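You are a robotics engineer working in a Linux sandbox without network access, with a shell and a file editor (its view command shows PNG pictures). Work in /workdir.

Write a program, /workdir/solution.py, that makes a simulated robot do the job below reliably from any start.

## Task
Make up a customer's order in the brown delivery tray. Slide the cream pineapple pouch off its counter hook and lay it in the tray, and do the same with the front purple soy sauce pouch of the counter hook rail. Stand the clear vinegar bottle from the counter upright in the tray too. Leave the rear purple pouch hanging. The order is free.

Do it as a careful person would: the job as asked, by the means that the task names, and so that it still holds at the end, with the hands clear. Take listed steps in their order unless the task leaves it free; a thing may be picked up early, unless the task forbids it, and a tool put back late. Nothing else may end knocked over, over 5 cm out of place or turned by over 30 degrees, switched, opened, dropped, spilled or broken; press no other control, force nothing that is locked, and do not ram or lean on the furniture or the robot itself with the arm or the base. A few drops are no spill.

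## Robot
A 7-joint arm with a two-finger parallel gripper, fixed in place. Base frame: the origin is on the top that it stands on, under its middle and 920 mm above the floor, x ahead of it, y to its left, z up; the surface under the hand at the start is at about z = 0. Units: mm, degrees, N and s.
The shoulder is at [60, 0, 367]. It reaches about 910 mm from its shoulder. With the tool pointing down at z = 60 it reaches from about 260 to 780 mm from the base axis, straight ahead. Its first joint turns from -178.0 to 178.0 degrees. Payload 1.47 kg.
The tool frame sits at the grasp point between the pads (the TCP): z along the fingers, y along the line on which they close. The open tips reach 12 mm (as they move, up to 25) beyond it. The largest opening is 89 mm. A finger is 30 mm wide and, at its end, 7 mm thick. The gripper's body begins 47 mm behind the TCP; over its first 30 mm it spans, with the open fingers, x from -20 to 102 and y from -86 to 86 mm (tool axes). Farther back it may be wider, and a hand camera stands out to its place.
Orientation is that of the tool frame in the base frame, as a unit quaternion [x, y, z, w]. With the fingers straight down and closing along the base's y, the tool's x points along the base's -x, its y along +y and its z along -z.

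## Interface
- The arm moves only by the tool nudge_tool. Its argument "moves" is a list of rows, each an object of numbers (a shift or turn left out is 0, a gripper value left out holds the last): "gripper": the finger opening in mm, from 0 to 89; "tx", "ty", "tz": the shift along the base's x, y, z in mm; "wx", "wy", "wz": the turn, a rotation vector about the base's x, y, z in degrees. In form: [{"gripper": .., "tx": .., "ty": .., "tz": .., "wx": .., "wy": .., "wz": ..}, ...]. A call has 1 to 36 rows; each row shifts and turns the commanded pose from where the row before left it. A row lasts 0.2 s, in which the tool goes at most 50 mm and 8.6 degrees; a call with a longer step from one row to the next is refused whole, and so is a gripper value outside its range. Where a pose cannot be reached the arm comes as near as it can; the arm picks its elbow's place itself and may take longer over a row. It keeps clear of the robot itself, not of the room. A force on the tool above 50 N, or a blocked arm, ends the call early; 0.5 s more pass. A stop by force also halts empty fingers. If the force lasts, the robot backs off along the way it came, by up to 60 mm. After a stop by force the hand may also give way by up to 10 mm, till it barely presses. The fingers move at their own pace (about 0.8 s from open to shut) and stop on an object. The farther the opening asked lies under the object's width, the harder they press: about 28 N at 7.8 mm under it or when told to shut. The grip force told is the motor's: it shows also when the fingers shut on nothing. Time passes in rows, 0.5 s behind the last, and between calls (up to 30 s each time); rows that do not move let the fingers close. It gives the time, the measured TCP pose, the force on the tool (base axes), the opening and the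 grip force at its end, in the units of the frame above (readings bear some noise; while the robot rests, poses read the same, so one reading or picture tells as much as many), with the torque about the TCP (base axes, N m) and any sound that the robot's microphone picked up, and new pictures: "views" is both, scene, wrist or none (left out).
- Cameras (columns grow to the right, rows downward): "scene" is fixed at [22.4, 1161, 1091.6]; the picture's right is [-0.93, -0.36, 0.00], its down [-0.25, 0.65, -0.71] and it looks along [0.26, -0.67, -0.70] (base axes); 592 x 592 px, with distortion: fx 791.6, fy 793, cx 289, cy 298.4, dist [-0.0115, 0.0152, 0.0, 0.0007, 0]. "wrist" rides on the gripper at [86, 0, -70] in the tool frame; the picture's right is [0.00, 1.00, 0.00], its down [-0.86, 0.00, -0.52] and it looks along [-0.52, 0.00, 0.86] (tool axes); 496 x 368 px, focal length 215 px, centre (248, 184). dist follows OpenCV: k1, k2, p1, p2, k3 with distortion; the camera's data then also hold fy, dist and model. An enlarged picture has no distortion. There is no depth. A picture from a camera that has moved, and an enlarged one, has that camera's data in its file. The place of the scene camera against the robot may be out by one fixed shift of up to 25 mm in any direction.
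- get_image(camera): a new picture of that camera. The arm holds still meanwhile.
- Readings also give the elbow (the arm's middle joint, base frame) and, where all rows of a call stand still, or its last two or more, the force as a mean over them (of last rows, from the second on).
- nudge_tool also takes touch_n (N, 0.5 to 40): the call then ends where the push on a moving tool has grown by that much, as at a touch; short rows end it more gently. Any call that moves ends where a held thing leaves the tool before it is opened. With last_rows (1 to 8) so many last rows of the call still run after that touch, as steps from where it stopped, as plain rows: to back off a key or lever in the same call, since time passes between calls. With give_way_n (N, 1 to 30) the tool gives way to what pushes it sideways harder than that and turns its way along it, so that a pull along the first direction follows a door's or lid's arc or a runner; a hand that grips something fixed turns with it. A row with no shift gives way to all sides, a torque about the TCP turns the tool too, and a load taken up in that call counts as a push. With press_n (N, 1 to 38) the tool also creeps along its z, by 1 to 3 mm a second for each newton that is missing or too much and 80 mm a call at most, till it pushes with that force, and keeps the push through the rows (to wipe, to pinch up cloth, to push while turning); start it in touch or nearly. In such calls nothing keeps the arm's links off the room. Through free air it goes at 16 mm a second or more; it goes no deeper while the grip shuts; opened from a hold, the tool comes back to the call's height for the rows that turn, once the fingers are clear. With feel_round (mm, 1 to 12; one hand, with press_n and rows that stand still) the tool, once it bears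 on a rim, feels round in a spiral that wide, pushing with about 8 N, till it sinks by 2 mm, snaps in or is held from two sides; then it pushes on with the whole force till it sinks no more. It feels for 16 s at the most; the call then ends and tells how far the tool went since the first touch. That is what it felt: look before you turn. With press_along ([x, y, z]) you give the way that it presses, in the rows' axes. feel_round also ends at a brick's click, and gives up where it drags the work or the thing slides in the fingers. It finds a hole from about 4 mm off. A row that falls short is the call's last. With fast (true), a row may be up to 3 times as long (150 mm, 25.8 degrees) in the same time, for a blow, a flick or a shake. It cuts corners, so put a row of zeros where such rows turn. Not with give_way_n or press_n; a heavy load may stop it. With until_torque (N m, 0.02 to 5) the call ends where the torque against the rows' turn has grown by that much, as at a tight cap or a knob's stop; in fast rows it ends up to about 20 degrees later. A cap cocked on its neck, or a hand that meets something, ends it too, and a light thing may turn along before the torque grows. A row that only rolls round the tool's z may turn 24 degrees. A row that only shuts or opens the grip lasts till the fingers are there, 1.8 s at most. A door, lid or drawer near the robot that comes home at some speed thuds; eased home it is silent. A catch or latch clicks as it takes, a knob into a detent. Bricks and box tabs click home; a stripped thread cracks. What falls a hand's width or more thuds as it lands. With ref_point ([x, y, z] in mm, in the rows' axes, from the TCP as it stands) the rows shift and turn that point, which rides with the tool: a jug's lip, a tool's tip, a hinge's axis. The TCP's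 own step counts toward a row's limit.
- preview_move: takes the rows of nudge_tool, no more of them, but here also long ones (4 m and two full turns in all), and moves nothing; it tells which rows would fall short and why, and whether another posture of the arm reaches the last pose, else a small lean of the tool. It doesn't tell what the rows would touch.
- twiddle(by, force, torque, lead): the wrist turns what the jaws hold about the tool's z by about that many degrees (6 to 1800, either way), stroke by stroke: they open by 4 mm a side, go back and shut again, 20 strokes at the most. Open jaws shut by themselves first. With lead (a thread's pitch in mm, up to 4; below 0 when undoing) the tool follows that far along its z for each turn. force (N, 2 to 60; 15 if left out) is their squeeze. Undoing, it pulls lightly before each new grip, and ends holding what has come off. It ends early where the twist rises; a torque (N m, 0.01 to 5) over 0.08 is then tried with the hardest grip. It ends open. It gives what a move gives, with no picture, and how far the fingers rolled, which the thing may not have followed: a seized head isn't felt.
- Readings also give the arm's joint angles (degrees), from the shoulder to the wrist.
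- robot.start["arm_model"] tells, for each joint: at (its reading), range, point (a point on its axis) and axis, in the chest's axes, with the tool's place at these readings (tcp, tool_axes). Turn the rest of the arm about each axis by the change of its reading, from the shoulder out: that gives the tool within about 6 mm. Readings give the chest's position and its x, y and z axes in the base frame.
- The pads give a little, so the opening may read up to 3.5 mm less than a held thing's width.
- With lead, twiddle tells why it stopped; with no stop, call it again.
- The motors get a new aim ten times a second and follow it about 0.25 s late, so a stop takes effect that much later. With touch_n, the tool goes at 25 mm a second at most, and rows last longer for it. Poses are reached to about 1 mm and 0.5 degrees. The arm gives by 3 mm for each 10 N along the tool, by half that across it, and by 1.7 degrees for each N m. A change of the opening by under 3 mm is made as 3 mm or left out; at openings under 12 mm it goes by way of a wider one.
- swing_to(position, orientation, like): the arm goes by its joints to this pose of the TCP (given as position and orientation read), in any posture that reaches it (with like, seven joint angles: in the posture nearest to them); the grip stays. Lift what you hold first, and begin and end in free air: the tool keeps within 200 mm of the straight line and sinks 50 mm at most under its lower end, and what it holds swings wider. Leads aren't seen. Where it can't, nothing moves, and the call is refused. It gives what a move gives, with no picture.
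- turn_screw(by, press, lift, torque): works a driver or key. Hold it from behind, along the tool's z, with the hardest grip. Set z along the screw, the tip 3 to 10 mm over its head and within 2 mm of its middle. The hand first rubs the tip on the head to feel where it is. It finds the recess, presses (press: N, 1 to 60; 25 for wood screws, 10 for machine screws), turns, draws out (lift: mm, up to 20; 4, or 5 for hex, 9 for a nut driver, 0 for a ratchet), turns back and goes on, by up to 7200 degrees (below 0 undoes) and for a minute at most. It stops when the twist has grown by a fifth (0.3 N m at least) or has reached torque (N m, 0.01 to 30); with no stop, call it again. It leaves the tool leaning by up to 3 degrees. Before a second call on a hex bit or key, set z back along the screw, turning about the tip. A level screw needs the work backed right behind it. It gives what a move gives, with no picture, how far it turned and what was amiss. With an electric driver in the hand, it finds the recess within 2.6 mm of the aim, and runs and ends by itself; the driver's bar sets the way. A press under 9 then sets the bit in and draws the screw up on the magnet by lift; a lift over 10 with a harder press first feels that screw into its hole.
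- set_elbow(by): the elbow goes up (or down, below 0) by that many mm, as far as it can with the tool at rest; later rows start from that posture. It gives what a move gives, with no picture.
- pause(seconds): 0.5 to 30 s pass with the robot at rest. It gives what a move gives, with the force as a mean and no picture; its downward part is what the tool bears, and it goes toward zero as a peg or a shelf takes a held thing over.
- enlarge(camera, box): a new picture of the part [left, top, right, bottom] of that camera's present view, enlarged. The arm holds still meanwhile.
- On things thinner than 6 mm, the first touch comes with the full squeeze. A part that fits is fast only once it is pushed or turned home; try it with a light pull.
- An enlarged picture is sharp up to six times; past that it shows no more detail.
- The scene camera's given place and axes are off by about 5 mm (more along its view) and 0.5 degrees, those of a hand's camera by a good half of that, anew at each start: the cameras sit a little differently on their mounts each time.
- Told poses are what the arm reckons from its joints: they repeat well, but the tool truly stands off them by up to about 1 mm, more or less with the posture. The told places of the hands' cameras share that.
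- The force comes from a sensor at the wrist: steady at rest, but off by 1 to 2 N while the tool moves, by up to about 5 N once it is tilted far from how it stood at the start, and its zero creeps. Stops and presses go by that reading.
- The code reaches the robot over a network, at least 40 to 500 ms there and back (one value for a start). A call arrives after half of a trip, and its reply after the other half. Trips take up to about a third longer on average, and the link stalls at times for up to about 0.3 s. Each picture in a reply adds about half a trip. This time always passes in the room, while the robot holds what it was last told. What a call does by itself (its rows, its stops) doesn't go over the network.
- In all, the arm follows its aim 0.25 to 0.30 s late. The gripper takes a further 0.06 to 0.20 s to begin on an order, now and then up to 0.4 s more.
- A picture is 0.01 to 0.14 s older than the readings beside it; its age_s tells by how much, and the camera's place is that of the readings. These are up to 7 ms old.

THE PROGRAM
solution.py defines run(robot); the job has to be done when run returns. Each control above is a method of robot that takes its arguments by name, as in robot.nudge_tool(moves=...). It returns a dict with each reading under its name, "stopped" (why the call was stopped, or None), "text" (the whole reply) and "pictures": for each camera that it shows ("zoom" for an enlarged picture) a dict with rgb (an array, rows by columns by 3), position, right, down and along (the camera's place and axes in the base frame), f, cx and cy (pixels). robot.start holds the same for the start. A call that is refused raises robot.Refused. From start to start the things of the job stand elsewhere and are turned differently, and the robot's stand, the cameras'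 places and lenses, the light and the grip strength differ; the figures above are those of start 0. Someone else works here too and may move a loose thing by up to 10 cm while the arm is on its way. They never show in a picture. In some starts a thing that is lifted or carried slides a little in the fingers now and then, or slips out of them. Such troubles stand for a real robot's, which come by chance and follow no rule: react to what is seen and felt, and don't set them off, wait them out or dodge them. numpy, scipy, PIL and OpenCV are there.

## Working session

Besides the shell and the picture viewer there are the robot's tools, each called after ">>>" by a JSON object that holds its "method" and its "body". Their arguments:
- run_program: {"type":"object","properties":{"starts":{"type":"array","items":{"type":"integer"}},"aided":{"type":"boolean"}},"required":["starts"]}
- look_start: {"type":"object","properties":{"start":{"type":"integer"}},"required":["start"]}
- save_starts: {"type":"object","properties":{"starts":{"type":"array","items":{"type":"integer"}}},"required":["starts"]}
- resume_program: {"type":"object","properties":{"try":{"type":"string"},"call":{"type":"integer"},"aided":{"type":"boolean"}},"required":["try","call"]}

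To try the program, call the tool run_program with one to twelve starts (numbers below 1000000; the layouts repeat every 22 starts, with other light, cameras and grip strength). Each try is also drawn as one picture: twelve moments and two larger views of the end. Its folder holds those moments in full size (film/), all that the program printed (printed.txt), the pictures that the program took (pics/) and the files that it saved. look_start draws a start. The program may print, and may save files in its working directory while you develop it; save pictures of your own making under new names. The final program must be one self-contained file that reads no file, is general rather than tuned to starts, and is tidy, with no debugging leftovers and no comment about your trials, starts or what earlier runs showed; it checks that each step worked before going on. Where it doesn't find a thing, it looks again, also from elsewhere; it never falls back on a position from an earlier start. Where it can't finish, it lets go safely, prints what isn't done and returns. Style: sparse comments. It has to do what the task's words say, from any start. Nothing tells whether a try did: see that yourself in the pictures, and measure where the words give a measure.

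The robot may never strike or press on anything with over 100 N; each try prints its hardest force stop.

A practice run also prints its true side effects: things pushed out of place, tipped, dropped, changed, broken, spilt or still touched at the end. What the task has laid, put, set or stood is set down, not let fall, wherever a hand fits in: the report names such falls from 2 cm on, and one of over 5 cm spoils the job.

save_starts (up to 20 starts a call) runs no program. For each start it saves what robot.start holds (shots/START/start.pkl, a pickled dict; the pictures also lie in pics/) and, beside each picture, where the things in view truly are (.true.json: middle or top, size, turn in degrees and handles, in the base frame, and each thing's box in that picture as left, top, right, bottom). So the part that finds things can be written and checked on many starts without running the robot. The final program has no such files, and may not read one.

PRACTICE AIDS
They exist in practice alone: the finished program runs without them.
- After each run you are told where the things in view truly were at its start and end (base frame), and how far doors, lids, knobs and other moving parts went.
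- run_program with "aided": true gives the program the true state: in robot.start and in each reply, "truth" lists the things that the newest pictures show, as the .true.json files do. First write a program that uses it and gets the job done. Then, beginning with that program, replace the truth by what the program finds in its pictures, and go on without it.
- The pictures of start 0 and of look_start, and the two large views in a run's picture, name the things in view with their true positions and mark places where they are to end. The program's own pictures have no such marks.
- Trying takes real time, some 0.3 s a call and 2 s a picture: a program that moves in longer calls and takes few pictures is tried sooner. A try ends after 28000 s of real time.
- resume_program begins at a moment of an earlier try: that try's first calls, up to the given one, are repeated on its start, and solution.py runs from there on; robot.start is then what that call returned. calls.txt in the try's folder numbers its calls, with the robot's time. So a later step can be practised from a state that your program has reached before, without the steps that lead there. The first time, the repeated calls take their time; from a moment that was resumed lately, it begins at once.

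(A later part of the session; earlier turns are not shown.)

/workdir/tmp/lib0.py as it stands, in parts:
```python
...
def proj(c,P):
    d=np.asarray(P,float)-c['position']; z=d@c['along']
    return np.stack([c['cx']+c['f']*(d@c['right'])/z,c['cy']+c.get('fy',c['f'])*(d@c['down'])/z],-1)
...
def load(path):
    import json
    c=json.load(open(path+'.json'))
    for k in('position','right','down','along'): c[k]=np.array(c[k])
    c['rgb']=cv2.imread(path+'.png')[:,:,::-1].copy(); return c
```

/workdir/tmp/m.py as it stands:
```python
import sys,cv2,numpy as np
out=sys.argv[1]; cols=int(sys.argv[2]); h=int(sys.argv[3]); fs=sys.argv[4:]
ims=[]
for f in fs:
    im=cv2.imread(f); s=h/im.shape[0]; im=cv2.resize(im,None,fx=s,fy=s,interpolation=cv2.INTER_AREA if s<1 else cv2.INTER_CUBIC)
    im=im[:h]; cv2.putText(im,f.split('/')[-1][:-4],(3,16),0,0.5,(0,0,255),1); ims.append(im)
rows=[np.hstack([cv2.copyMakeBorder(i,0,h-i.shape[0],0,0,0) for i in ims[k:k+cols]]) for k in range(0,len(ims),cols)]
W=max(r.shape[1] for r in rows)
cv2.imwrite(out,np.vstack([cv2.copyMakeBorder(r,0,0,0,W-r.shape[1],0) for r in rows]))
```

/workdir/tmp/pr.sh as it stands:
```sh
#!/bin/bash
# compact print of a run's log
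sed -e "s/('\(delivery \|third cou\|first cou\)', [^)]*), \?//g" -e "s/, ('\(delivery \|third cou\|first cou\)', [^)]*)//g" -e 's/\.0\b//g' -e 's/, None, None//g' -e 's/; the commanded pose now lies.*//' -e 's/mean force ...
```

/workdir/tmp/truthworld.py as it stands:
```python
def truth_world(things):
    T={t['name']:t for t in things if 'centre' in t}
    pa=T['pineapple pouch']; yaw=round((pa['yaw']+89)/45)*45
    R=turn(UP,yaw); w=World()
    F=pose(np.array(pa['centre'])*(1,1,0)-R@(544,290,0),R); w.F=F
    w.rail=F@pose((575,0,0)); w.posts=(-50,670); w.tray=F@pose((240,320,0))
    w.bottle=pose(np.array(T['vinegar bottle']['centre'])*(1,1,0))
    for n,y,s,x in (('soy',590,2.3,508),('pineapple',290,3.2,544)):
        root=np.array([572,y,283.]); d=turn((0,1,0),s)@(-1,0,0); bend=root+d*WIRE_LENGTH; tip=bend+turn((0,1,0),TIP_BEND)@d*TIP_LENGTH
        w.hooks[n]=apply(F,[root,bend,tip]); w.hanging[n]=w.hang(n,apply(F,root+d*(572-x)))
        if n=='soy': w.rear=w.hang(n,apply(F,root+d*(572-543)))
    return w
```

```bash
cd /workdir && tmp/pr.sh runs/008_start9 | cut -c1-170 | head -80; python3 tmp/m.py tmp/v.png 7 270 runs/008_start9/pics/*zoom*.png; ls runs/008_start9 runs/008_start9/pics | head -30
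```

```text
  1.4 grip 24 p[227,354.1,364.1] F[-0.1,0.1,-0.1] w23.5/0 
soy twist 8 [[  0.    0.9  -0.4]
 [  0.  -35.4  55.8]]
  3.4 swing dq 4 p[335,534,346.9] F[0.4,-1.5,-1] w23.5/0.1 
  5 swing dq 4 p[505.1,627.6,303.6] F[1.1,-2.7,-0.9] w23.5/0.1 
  6.9 move p[504,680.8,258.2] F[1.2,-2.4,-0.4] w23.5/0 
    truth [(soy sauce,[508,697,194],-89,18),(pineapple,[544,390,216],-89,0),(vinegar b,[336,111,94],-84,0),(soy sauce,[543,697,192],-88,18)]
  8.4 grip 0 p[503.6,680.7,258] F[1.2,-2.9,-0.1] w10.8/27.9 
  10.1 pause p[503.7,680.7,258] F[1.5,-3,0] w10.8/27.8 
    truth [(soy sauce,[508,698,194],-96,17),(pineapple,[544,390,216],-89,0),(vinegar b,[336,111,94],-84,0),(soy sauce,[543,697,192],-88,18)]
  12.9 move p[464.1,681.5,261.8] F[1.2,-2.7,-2.3] w1.7/25 
    truth [(soy sauce,[467,698,196]),(pineapple,[544,390,216],-89,0),(vinegar b,[336,111,94],-84,0),(soy sauce,[543,697,192],-88,18)]
  15.8 move p[426,680.3,264.3] F[1.2,-1.9,-2.7] w1.7/25.3 
    truth [(soy sauce,[426,701,198]),(pineapple,[544,390,216],-89,0),(vinegar b,[336,111,94],-84,0),(soy sauce,[543,697,192],-88,18)]
  18.5 move p[393.1,680.3,265.5] F[0.9,-2.5,-3.2] w1.7/24.8 
    truth [(soy sauce,[388,699,201]),(pineapple,[544,390,216],-89,0),(vinegar b,[336,111,94],-84,0),(soy sauce,[543,697,192],-88,18)]
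  20.2 move p[380.9,680.9,272.6] F[0.2,-2.1,-3.7] w1.7/24.3 
    truth [(soy sauce,[370,698,210]),(pineapple,[544,390,216],-89,0),(vinegar b,[336,111,94],-84,0),(soy sauce,[543,698,192],-88,18)]
  22.3 move p[363.8,680.2,286.5] F[0.5,-1.8,-3.5] w1.7/24.5 
    truth [(soy sauce,[354,702,224]),(pineapple,[544,390,216],-89,0),(vinegar b,[336,111,94],-84,0),(soy sauce,[544,697,192],-88,18)]
  25.2 move p[337.8,680.1,315] F[1,-2.2,-3] w1.7/24.8 
    truth [(soy sauce,[335,708,254]),(pineapple,[544,390,216],-89,0),(vinegar b,[336,111,94],-84,0),(soy sauce,[544,697,192],-88,18)]
flat [225. 525.  17.]
  27.2 swing dq 4.8 p[242.2,587.8,259.5] F[0.5,-1.1,-3] w1.7/24.8 
  28.6 swing dq 4.3 p[160.8,459.1,210.7] F[0.3,-0.2,-2.9] w1.7/24.9 
  30.1 move p[162.8,458.8,164.7] F[0,-0.8,-2] w1.7/24.8 
    truth [(soy sauce,[154,466,97]),(pineapple,[544,390,216],-89,0),(vinegar b,[336,111,94],-84,0),(soy sauce,[544,697,192],-88,18)]
  32 move p[195.8,501.1,145.9] F[-0.3,0.7,-0.4] w1.7/24.8 
  33.6 move p[225.1,537.9,118] F[0,1.4,-1.6] w1.7/24.9 
    truth [(soy sauce,[195,517,64]),(pineapple,[544,390,216],-89,0),(vinegar b,[336,111,94],-84,0),(soy sauce,[544,697,192],-88,18)]
  35.5 move p[244,560.3,79.8] F[-0.4,1,-2.2] w1.7/24.9 
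    truth [(soy sauce,[204,528,41]),(pineapple,[544,390,216],-89,0),(vinegar b,[336,111,94],-84,0),(soy sauce,[544,697,192],-88,18)]
  37.2 move p[248.9,566.9,42] F[-0.1,1.5,-2.1] w1.7/24.3 
    truth [(soy sauce,[207,531,22]),(pineapple,[544,390,216],-89,0),(vinegar b,[336,111,94],-84,0),(soy sauce,[544,697,192],-88,18)]
  38.7 grip 28 p[248.9,566.8,42] F[-0.6,1.2,-2.2] w28.1/0.2 
  40.6 move p[276.4,566.8,78.2] F[-0.2,0.8,-1.9] w28.1/0.1 
    truth [(soy sauce,[209,535,13]),(pineapple,[544,390,216],-89,0),(vinegar b,[336,111,94],-84,0),(soy sauce,[544,697,192],-88,18)]
  41.9 move p[275,566.4,136.8] F[-0.6,1,-1.8] w28.1/0 
pineapple twist 32 [[ 0.  -0.4 -0.9]
 [ 0.  28.4 66.7]]
  44.1 swing dq 4.2 p[373.9,510.3,228.5] F[-0.6,1.2,-1] w28.1/0.1 
  45.6 swing dq 3.2 p[472,457.2,371.5] F[1.2,1.2,0] w28.1/0.1 
  46.8 swing dq 0.3 p[530.5,442.2,345] F[0.7,1.5,0.4] w28.1/0 
  48.7 move p[530.6,416.8,280] F[0.7,1.3,0.7] w28.1/0.5 
    truth [(soy sauce,[209,535,13]),(pineapple,[544,382,217],-84,7),(vinegar b,[336,111,94],-84,0),(soy sauce,[544,697,192],-88,18)]
  50.4 grip 0 p[530.7,416.8,279.7] F[1.2,1.6,-0.7] w1.7/24 
  52 pause p[530.6,416.8,279.8] F[1.1,1.4,-0.6] w1.7/24.9 
    truth [(soy sauce,[209,535,13]),(pineapple,[548,391,211]),(vinegar b,[336,111,94],-84,0),(soy sauce,[544,697,192],-88,18)]
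  55.3 move p[485.8,417.9,287.6] F[0.8,1.6,-1.9] w1.7/24.8 
    truth [(soy sauce,[209,535,13]),(pineapple,[488,394,216]),(vinegar b,[336,111,94],-84,0),(soy sauce,[544,697,192],-88,18)]
  59.4 move p[425.9,418.5,293.1] F[0.9,1.6,-1.9] w1.7/24.9 
    truth [(soy sauce,[209,535,13]),(pineapple,[428,394,221]),(vinegar b,[336,111,94],-84,0),(soy sauce,[544,697,192],-88,18)]
  61.9 move p[400.1,418.4,292.9] F[1.2,2.5,-1.7] w1.7/24.3 
    truth [(soy sauce,[209,535,13]),(pineapple,[396,392,223]),(vinegar b,[336,111,94],-84,0),(soy sauce,[544,697,192],-88,18)]
  63.4 move p[391.5,418.3,300] F[0.1,1.6,-2.6] w1.7/24.8 
    truth [(soy sauce,[209,535,13]),(pineapple,[384,394,231]),(vinegar b,[336,111,94],-84,0),(soy sauce,[544,697,192],-88,18)]
  65.5 move p[374.4,418.5,314.1] F[-0.3,1.8,-3] w1.7/24 
    truth [(soy sauce,[209,535,13]),(pineapple,[365,395,245]),(vinegar b,[336,111,94],-84,0),(soy sauce,[544,697,192],-88,18)]
  68.6 move p[342.1,418.3,343.5] F[0,1.7,-2.2] w1.7/25.1 
    truth [(soy sauce,[209,535,13]),(pineapple,[339,401,269]),(vinegar b,[336,111,94],-84,0),(soy sauce,[544,697,192],-88,18)]
flat [240. 345.  15.]
  70.8 swing dq 2.4 p[307.8,395.4,373] F[0.1,0.7,-1.7] w1.7/24.6 
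  72 swing dq 6.8 p[261.3,369.1,397.9] F[0.1,0.7,-1.8] w1.7/24.5 
  73.7 swing dq 16.3 p[315.9,313.6,208.9] F[0.1,-0.3,-1.3] w1.7/25.2 
  75.2 move p[316.5,313.8,162.9] F[0.1,-0.2,-0.8] w1.7/24.8 
    truth [(soy sauce,[209,535,13]),(pineapple,[320,317,87]),(vinegar b,[336,111,94],-84,0),(soy sauce,[544,697,192],-88,18)]
  77.1 move p[266.8,333.8,144.9] F[0.4,0.4,0] w1.7/24.2 
  78.8 move p[225.1,353,117.1] F[0.6,0.2,-0.1] w1.7/24.7 
    truth [(soy sauce,[209,535,13]),(pineapple,[266,341,55]),(vinegar b,[336,111,94],-84,0)]
  80.5 move p[198,362.4,79.5] F[0.8,0.1,-0.3] w1.7/24.3 
    truth [(soy sauce,[209,535,13]),(pineapple,[249,346,32]),(vinegar b,[336,111,94],-84,0)]
  82.1 move p[190.7,365.9,43.6] F[0.2,0.2,1.9] w1.7/24.5 
    truth [(soy sauce,[209,535,13]),(pineapple,[244,350,16]),(vinegar b,[336,111,94],-84,0)]
  83.6 grip 28 p[190.1,365.7,42.7] F[0.8,0.5,0.4] w28.1/0.1 
  85.5 move p[172.8,372.2,83.5] F[0.5,0.6,-0.1] w28.1/0 
    truth [(soy sauce,[209,535,13]),(pineapple,[243,348,11]),(vinegar b,[336,111,94],-84,0)]
  87 move p[173.1,371.8,143.7] F[0.8,0.2,0] w28.1/0 
runs/008_start9:
calls.txt
film
film.png
pics
printed.txt
solution.py

runs/008_start9/pics:
000_scene.json
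000_scene.png
000_wrist.json
000_wrist.png
006_zoom.json
006_zoom.png
010_zoom.json
010_zoom.png
012_zoom.json
012_zoom.png
015_zoom.json
015_zoom.png
017_zoom.json
017_zoom.png
019_zoom.json
019_zoom.png
022_zoom.json
022_zoom.png
024_zoom.json
024_zoom.png
029_zoom.json
```

View /workdir/tmp/v.png

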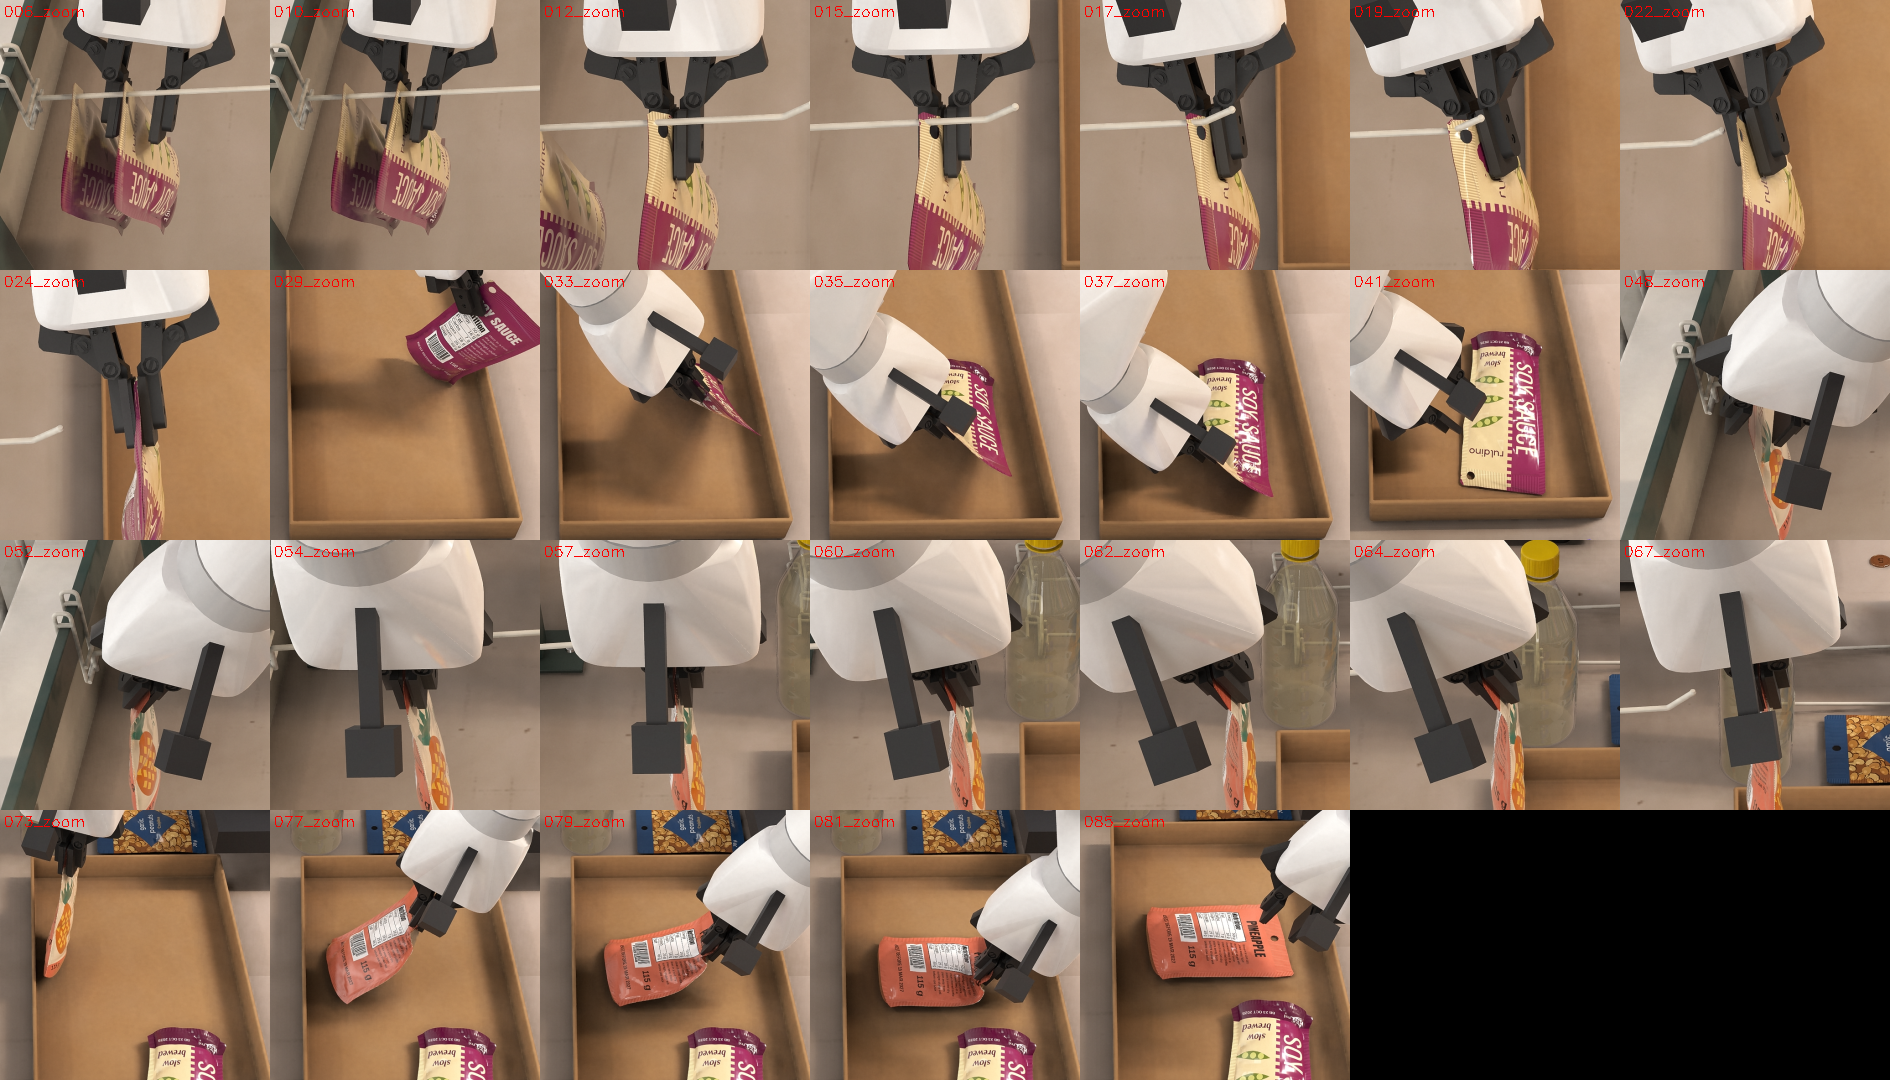

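```bash
cd /workdir && nproc && (for s in $(seq 0 21); do echo $s; done | OMP_NUM_THREADS=1 xargs -P 8 -I{} sh -c 'python3 tmp/off.py {} > tmp/off_{}.txt 2>&1'); for s in $(seq 0 21); do cat tmp/off_$s.txt; done | sed 's/\. / /g; s/\.\]/]/g; s/  */ /g' | cut -c1-230; rm tmp/off_*.txt
```

```text
2
0 bottle p[571 141 189] az30 pitch30 camdn 3 -> p[185 487 201] az90 pitch30 camdn 7.2s
 soy 16 p[501 580 250] az71 pitch33 camdn 2 [ 84 31 -42 107 112 34 59] 2.1s -> p[248 300 41] az-8 pitch50 camdn 2 [ 67 20 1 115 -35 62 -49] 1.9s
 pineapple 32 p[531 317 280] az-30 pitch52 camdn 2 [ 47 15 1 102 -43 62 -27] 3.7s -> p[304 149 43] az161 pitch65 camup 1 [ 42 -41 21 170 17 52 159] 1.3s
1 bottle p[528 62 190] az-45 pitch45 camdn 1 -> p[182 495 202] az-45 pitch45 camdn 8.2s
 soy 8 p[505 581 258] az79 pitch41 camup 2 [ 80 31 -42 101 89 41 -103] 2.4s -> p[243 367 42] az-14 pitch53 camup 3 [ 81 -7 -11 153 122 -25 -82] 3.2s
 pineapple 32 p[531 317 280] az-30 pitch52 camdn 3 [ 88 20 -46 104 -28 55 -36] 4.4s -> p[304 134 43] az161 pitch65 camup 2 [ 40 -45 21 172 18 54 157] 1.4s
2 bottle p[482 126 192] az-30 pitch90 camdn 1 -> p[185 492 204] az-18 pitch90 camdn 8.1s
 soy 8 p[505 581 258] az79 pitch41 camup 2 [ 76 44 -36 81 84 38 -89] 1.9s -> p[243 367 42] az-14 pitch53 camup 3 [ 76 10 -1 132 132 -29 -88] 3.1s
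 pineapple 32 p[531 317 280] az-30 pitch52 camdn 2 [ 86 38 -44 81 -13 63 -41] 3.5s -> p[206 176 43] az-19 pitch65 camup 2 [ 59 -13 -20 152 -6 39 -24] 1.5s
3 bottle p[ 489 -132 192] az105 pitch90 camup 2 -> p[185 492 204] az-17 pitch90 camdn 11.1s
 soy 8 p[505 581 258] az79 pitch41 camup 2 [ 46 25 1 102 71 25 -99] 2.2s -> p[246 293 42] az-1 pitch53 camup 3 [ 57 48 22 77 136 -75 -48] 4.5s
 pineapple 32 p[531 317 280] az-30 pitch52 camdn 2 [ 88 20 -46 104 -28 55 -36] 3.7s -> p[304 149 43] az161 pitch65 camup 1 [ 42 -41 21 170 17 51 160] 1.3s
4 bottle p[409 -77 191] az-75 pitch60 camdn 1 -> p[187 150 203] az-135 pitch60 camdn 6.9s
 soy 16 p[501 623 273] az-51 pitch64 camdn 2 [103 8 1 110 -30 54 -63] 5.0s -> p[270 240 43] az96 pitch65 camdn 2 [ 55 -8 3 143 -1 46 -31] 4.2s
 pineapple 32 p[531 264 279] az21 pitch55 camup 2 [ 52 27 -1 85 38 55 -144] 3.3s -> p[304 491 43] az-175 pitch64 camdn 1 [ 63 -24 -9 161 0 49 34] 1.4s
5 bottle p[534 122 189] az-15 pitch30 camdn 2 -> p[180 491 201] az15 pitch30 camdn 6.8s
 soy 8 p[505 581 258] az79 pitch41 camup 2 [ 80 31 -42 101 89 41 -103] 2.9s -> p[243 367 42] az-14 pitch53 camup 3 [ 81 -7 -11 152 122 -25 -82] 3.2s
 pineapple 32 p[531 317 280] az-30 pitch52 camdn 3 [ 88 20 -46 104 -28 55 -36] 4.3s -> p[304 134 43] az161 pitch65 camup 2 [ 40 -45 21 172 18 54 157] 1.4s
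/workdir/tmp/off.py:11: RuntimeWarning: invalid value encountered in arcsin
 return f"p{L[:3,3]} az{azimuth(z):.0f} pitch{np.degrees(np.arcsin(-z[2])):.0f} cam{'up' if L[2,0]>0 else 'dn'}"
6 bottle p[493 17 192] az-30 pitch90 camdn 1 -> p[185 492 205] az15 pitchnan camdn 11.3s
 soy 8 p[505 581 258] az79 pitch41 camup 2 [ 76 44 -36 81 84 38 -89] 2.0s -> p[243 367 42] az-14 pitch53 camup 3 [ 76 10 -1 132 132 -29 -89] 3.1s
 pineapple 32 p[531 317 280] az-30 pitch52 camdn 2 [ 86 38 -44 81 -13 63 -41] 3.6s -> p[206 176 43] az-19 pitch65 camup 2 [ 59 -13 -20 152 -6 39 -24] 1.5s
7 bottle p[428 -41 192] az-60 pitch90 camdn 1 -> p[185 492 204] az9 pitch90 camdn 10.9s
 soy 8 p[505 581 258] az79 pitch41 camup 2 [ 51 39 3 83 57 22 -81] 1.9s -> p[243 198 42] az14 pitch53 camup 3 [ 65 44 18 84 137 -68 -56] 3.6s
 pineapple 32 p[531 317 280] az-30 pitch52 camdn 2 [ 55 31 1 79 -40 72 -27] 3.2s -> p[278 387 43] az94 pitch65 camup 2 [105 54 -51 74 41 70 45] 1.4s
8 bottle p[498 12 192] az-45 pitch75 camdn 1 -> p[184 493 204] az-45 pitch75 camdn 10.7s
 soy 8 p[505 581 258] az79 pitch41 camup 2 [ 80 31 -42 101 89 41 -103] 2.2s -> p[243 367 42] az-14 pitch53 camup 3 [ 81 -7 -11 153 122 -25 -82] 3.2s
 pineapple 32 p[531 317 280] az-30 pitch52 camdn 3 [ 88 20 -46 104 -28 55 -36] 4.2s -> p[304 134 43] az161 pitch65 camup 2 [ 40 -45 21 172 18 54 157] 1.3s
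9 bottle p[338 10 192] az165 pitch75 camup 1 -> p[187 491 204] az165 pitch75 camup 8.7s
 soy 8 p[505 581 258] az79 pitch41 camup 2 [ 76 44 -36 81 84 38 -89] 1.9s -> p[243 367 42] az-14 pitch53 camup 3 [ 76 10 -1 132 132 -29 -89] 3.3s
 pineapple 32 p[531 317 280] az-30 pitch52 camdn 2 [ 86 38 -44 81 -13 63 -41] 3.6s -> p[206 176 43] az-19 pitch65 camup 2 [ 59 -13 -20 152 -6 39 -24] 1.4s
10 bottle p[599 96 189] az-15 pitch30 camdn 3 -> p[180 493 201] az-15 pitch30 camdn 5.6s
 soy 8 p[505 581 258] az79 pitch41 camup 3 [ 80 31 -42 101 89 41 -103] 3.1s -> p[243 367 42] az-14 pitch53 camup 3 [ 81 -7 -11 152 122 -25 -82] 3.1s
 pineapple 32 p[531 317 280] az-30 pitch52 camdn 3 [ 88 20 -46 104 -28 55 -36] 4.4s -> p[304 134 43] az161 pitch65 camup 2 [ 40 -45 21 172 18 54 157] 1.4s
11 bottle p[448 213 192] az75 pitch75 camdn 1 -> p[186 490 204] az105 pitch75 camdn 5.6s
 soy 8 p[505 581 258] az79 pitch41 camdn 1 [ 76 44 -36 81 84 38 91] 1.9s -> p[246 293 42] az-1 pitch53 camdn 2 [ 65 34 7 91 -32 69 -54] 2.2s
 pineapple 32 p[531 317 280] az-30 pitch52 camdn 1 [ 55 31 1 79 -40 72 -27] 3.4s -> p[206 191 43] az-19 pitch65 camup 2 [ 56 -11 -15 150 -3 39 -24] 1.5s
12 bottle p[493 36 192] az-45 pitch75 camdn 2 -> p[184 493 204] az-45 pitch75 camdn 11.1s
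 soy 8 p[505 581 258] az79 pitch41 camup 2 [ 76 44 -36 81 84 38 -89] 2.1s -> p[243 367 42] az-14 pitch53 camup 3 [ 76 10 -1 132 132 -29 -89] 2.9s
 pineapple 32 p[531 317 280] az-30 pitch52 camdn 2 [ 86 38 -44 81 -13 63 -41] 3.6s -> p[206 176 43] az-19 pitch65 camup 2 [ 59 -13 -20 152 -6 39 -24] 1.4s
13 bottle p[ 444 -132 192] az15 pitch90 camdn 1 -> p[185 492 204] az97 pitch90 camdn 8.8s
 soy 8 p[505 581 258] az79 pitch41 camdn 2 [ -3 22 -0 105 73 29 77] 2.3s -> p[246 293 42] az-1 pitch53 camdn 2 [ 23 12 -7 124 -33 54 -57] 2.1s
 pineapple 32 p[531 317 280] az-30 pitch52 camdn 1 [ -3 12 1 107 -44 58 -29] 3.8s -> p[304 149 43] az161 pitch65 camup 1 [-11 -49 19 174 17 56 150] 1.3s
14 bottle p[452 28 192] az120 pitch90 camup 1 -> p[185 492 204] az18 pitch90 camdn 11.6s
 soy 8 p[505 581 258] az79 pitch41 camup 2 [ 76 44 -36 81 84 38 -89] 1.9s -> p[243 367 42] az-14 pitch53 camup 3 [ 76 10 -1 132 132 -29 -88] 3.1s
 pineapple 32 p[531 317 280] az-30 pitch52 camdn 2 [ 86 38 -44 81 -13 63 -41] 3.7s -> p[206 176 43] az-19 pitch65 camup 2 [ 59 -13 -20 152 -6 39 -24] 1.4s
15 bottle p[461 -54 192] az150 pitch90 camup 1 -> p[185 492 204] az7 pitch90 camdn 12.1s
 soy 8 p[505 581 258] az79 pitch41 camup 2 [ 51 39 3 83 57 22 -81] 1.9s -> p[243 198 42] az14 pitch53 camup 3 [ 65 44 18 84 137 -68 -55] 3.6s
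 pineapple 32 p[531 317 280] az-30 pitch52 camdn 2 [ 55 31 1 79 -40 72 -27] 3.0s -> p[278 387 43] az94 pitch65 camup 2 [104 54 -51 74 41 70 45] 1.0s
16 bottle p[464 242 191] az75 pitch60 camdn 2 -> p[187 490 203] az135 pitch60 camdn 5.3s
 soy 8 p[505 581 258] az79 pitch41 camdn 1 [ 80 31 -42 101 89 41 77] 1.9s -> p[246 293 42] az-1 pitch53 camdn 2 [ 68 17 -1 117 -32 58 -55] 1.5s
 pineapple 32 p[531 317 280] az-30 pitch52 camdn 1 [ 47 15 1 102 -43 62 -27] 2.2s -> p[304 149 43] az161 pitch65 camup 1 [ 42 -41 21 170 17 52 159] 0.8s
17 bottle p[595 107 189] az0 pitch30 camdn 2 -> p[180 492 201] az0 pitch30 camdn 7.2s
 soy 8 p[505 581 258] az79 pitch41 camup 3 [ 76 44 -36 81 84 38 -89] 1.7s -> p[243 367 42] az-14 pitch53 camup 3 [ 76 10 -1 132 132 -29 -89] 1.8s
 pineapple 32 p[531 317 280] az-30 pitch52 camdn 2 [ 86 38 -44 81 -13 63 -41] 1.8s -> p[206 176 43] az-19 pitch65 camup 2 [ 59 -13 -20 152 -6 39 -24] 0.7s
18 bottle p[527 66 191] az-30 pitch60 camdn 2 -> p[182 494 203] az-30 pitch60 camdn 7.1s
 soy 8 p[505 581 258] az79 pitch41 camup 2 [ 76 44 -36 81 84 38 -89] 1.3s -> p[243 367 42] az-14 pitch53 camup 3 [ 76 10 -1 132 132 -29 -88] 1.7s
 pineapple 32 p[531 317 280] az-30 pitch52 camdn 2 [ 86 38 -44 81 -13 63 -41] 1.8s -> p[206 176 43] az-19 pitch65 camup 2 [ 59 -13 -20 152 -6 39 -24] 0.7s
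19 TROUBLE no free way to the bottle
20 bottle p[487 -89 192] az45 pitch90 camdn 1 -> p[185 492 204] az74 pitch90 camdn 6.8s
 soy 8 p[505 581 258] az79 pitch41 camdn 2 [ -3 22 -0 105 73 29 77] 1.2s -> p[246 293 42] az-1 pitch53 camdn 2 [ 23 12 -7 124 -33 54 -57] 1.0s
 pineapple 32 p[531 317 280] az-30 pitch52 camdn 1 [ -3 11 1 107 -44 58 -29] 1.6s -> p[304 149 43] az161 pitch65 camup 1 [-11 -49 19 174 17 56 150] 0.3s
21 bottle p[418 63 192] az-15 pitch90 camdn 1 -> p[185 492 204] az-25 pitch90 camdn 6.1s
 soy 8 p[505 581 258] az79 pitch41 camup 2 [ 76 44 -36 81 84 38 -89] 0.9s -> p[243 367 42] az-14 pitch53 camup 3 [ 76 10 -1 132 132 -29 -88] 1.4s
 pineapple 32 p[531 317 280] az-30 pitch52 camdn 2 [ 86 38 -44 81 -13 63 -41] 1.4s -> p[206 176 43] az-19 pitch65 camup 2 [ 59 -13 -20 152 -6 39 -24] 0.3s
```

```bash
cd /workdir && python3 - <<'E'
import json
for s in (19,0):
    t=json.load(open(f'shots/{s}/pics/000_scene.true.json'))
    for x in t['things']: print({k:v for k,v in x.items() if k not in('box',)})
    print()
    break
E
python3 tmp/m.py tmp/v.png 3 592 shots/19/pics/000_scene.png shots/10/pics/000_scene.png shots/17/pics/000_scene.png shots/19/pics/000_wrist.png shots/10/pics/000_wrist.png
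```

```text
{'name': 'soy sauce pouch', 'centre': [508.0, 597.0, 194.0], 'size': [86.0, 26.0, 185.0], 'yaw': -89.0, 'tilt': 18, 'foot_top_z': [93.0, 295.0]}
{'name': 'delivery tray', 'top': [240.0, 320.0, 4.0], 'size': [220.0, 450.0], 'yaw': 0.0}
{'name': 'pineapple pouch', 'centre': [544.0, 290.0, 216.0], 'size': [105.0, 22.0, 150.0], 'yaw': -89.0, 'tilt': 0, 'foot_top_z': [141.0, 291.0]}
{'name': 'vinegar bottle', 'centre': [628.0, 43.0, 94.0], 'size': [69.0, 69.0, 188.0], 'yaw': -59.0, 'tilt': 0, 'foot_top_z': [0.0, 188.0]}
{'name': 'bottle cap', 'centre': [628.0, 43.0, 183.0], 'size': [31.0, 31.0, 17.0], 'yaw': -59.0, 'tilt': 0, 'foot_top_z': [175.0, 192.0]}
{'name': 'third counter hook', 'centre': [486.0, 290.0, 294.0], 'size': [32.0, 210.0, 66.0], 'yaw': -90.0, 'tilt': 0, 'foot_top_z': [260.0, 329.0]}
{'name': 'spare hook', 'centre': [237.0, -76.0, 9.0], 'size': [32.0, 225.0, 66.0], 'yaw': 36.0, 'tilt': 93, 'foot_top_z': [-15.0, 34.0]}
{'name': 'spare hook', 'centre': [246.0, -168.0, 9.0], 'size': [32.0, 225.0, 66.0], 'yaw': 40.0, 'tilt': 93, 'foot_top_z': [-15.0, 34.0]}
```

View /workdir/tmp/v.png

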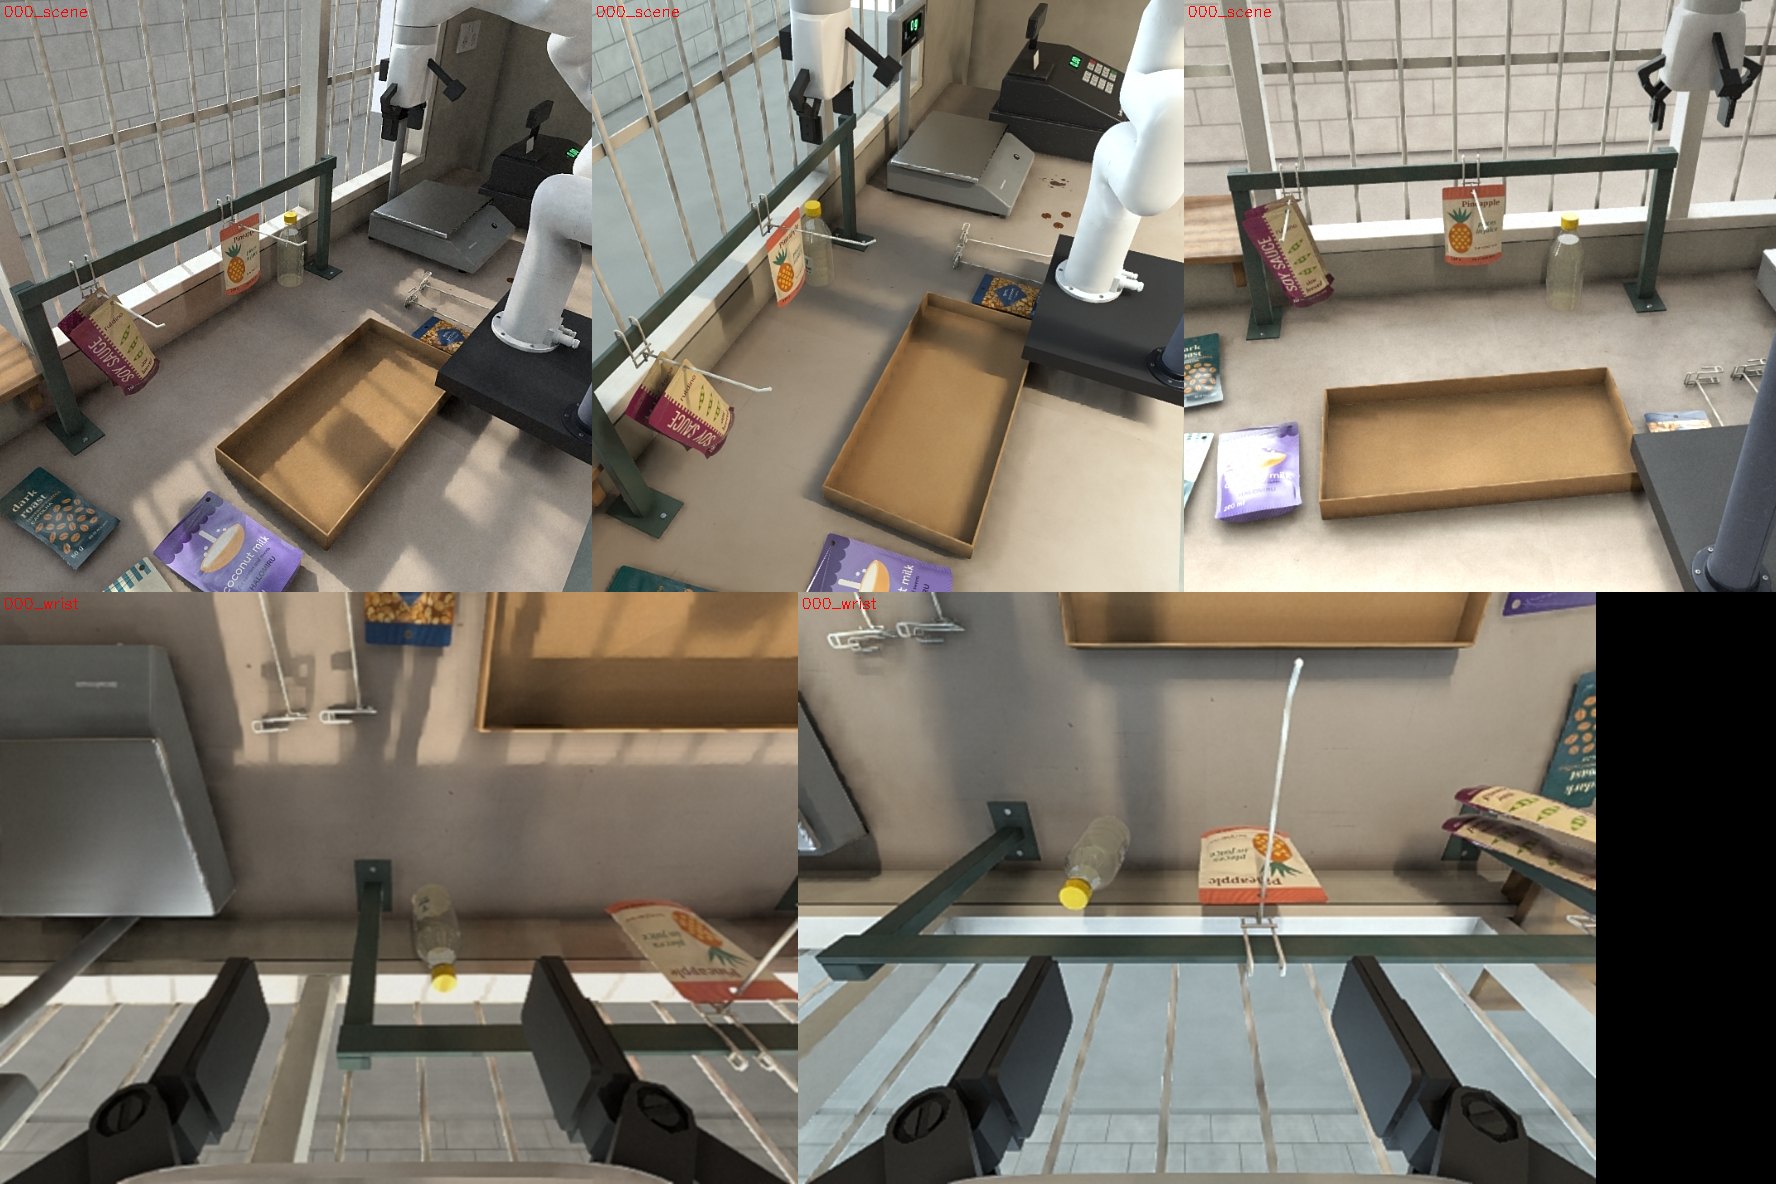

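```bash
cd /workdir && cat > tmp/t2.py <<'E'
exec(open('tmp/lib0.py').read())
out=[]
for s,cam in ((19,'wrist'),(10,'wrist'),(19,'scene'),(10,'scene')):
    c=load(f'shots/{s}/pics/000_{cam}'); k=2
    im=cv2.resize(c['rgb'],None,fx=k,fy=k,interpolation=cv2.INTER_CUBIC)
    for x,z,col in ((660,0,(255,0,0)),(680,0,(0,255,0)),(700,0,(0,0,255)),(660,100,(255,0,0)),(680,100,(0,255,0)),(700,100,(0,0,255))):
        for y in range(-200,700,60):
            u=(proj(c,[x,y,z])+0.5)*k-0.5
            cv2.circle(im,tuple(int(v) for v in u),2,col,-1)
    cv2.imwrite(f'tmp/w{len(out)}.png',im[:,:,::-1]); out.append(1)
E
python3 tmp/t2.py; python3 tmp/m.py tmp/v.png 2 736 tmp/w0.png tmp/w1.png tmp/w2.png tmp/w3.png; cat shots/19/pics/000_wrist.json; cat shots/19/pics/000_scene.json
```

```text
{"position": [306.4, -16.9, 496.8], "right": [0.0003, 1.0, 0.0014], "down": [0.8549, -0.001, 0.5188], "along": [0.5188, 0.0011, -0.8549], "f": 215.3, "cx": 248.0, "cy": 184.0, "age_s": 0.031}{"position": [-76.5, 858.2, 721.9], "right": [-0.7636, -0.6456, 0.0], "down": [-0.3725, 0.4406, -0.8168], "along": [0.5274, -0.6237, -0.5769], "f": 490.9, "cx": 289.0, "cy": 298.4, "fy": 491.8, "dist": [-0.0115, 0.0152, 0.0, 0.0007, 0], "model": "radial", "age_s": 0.042}
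```

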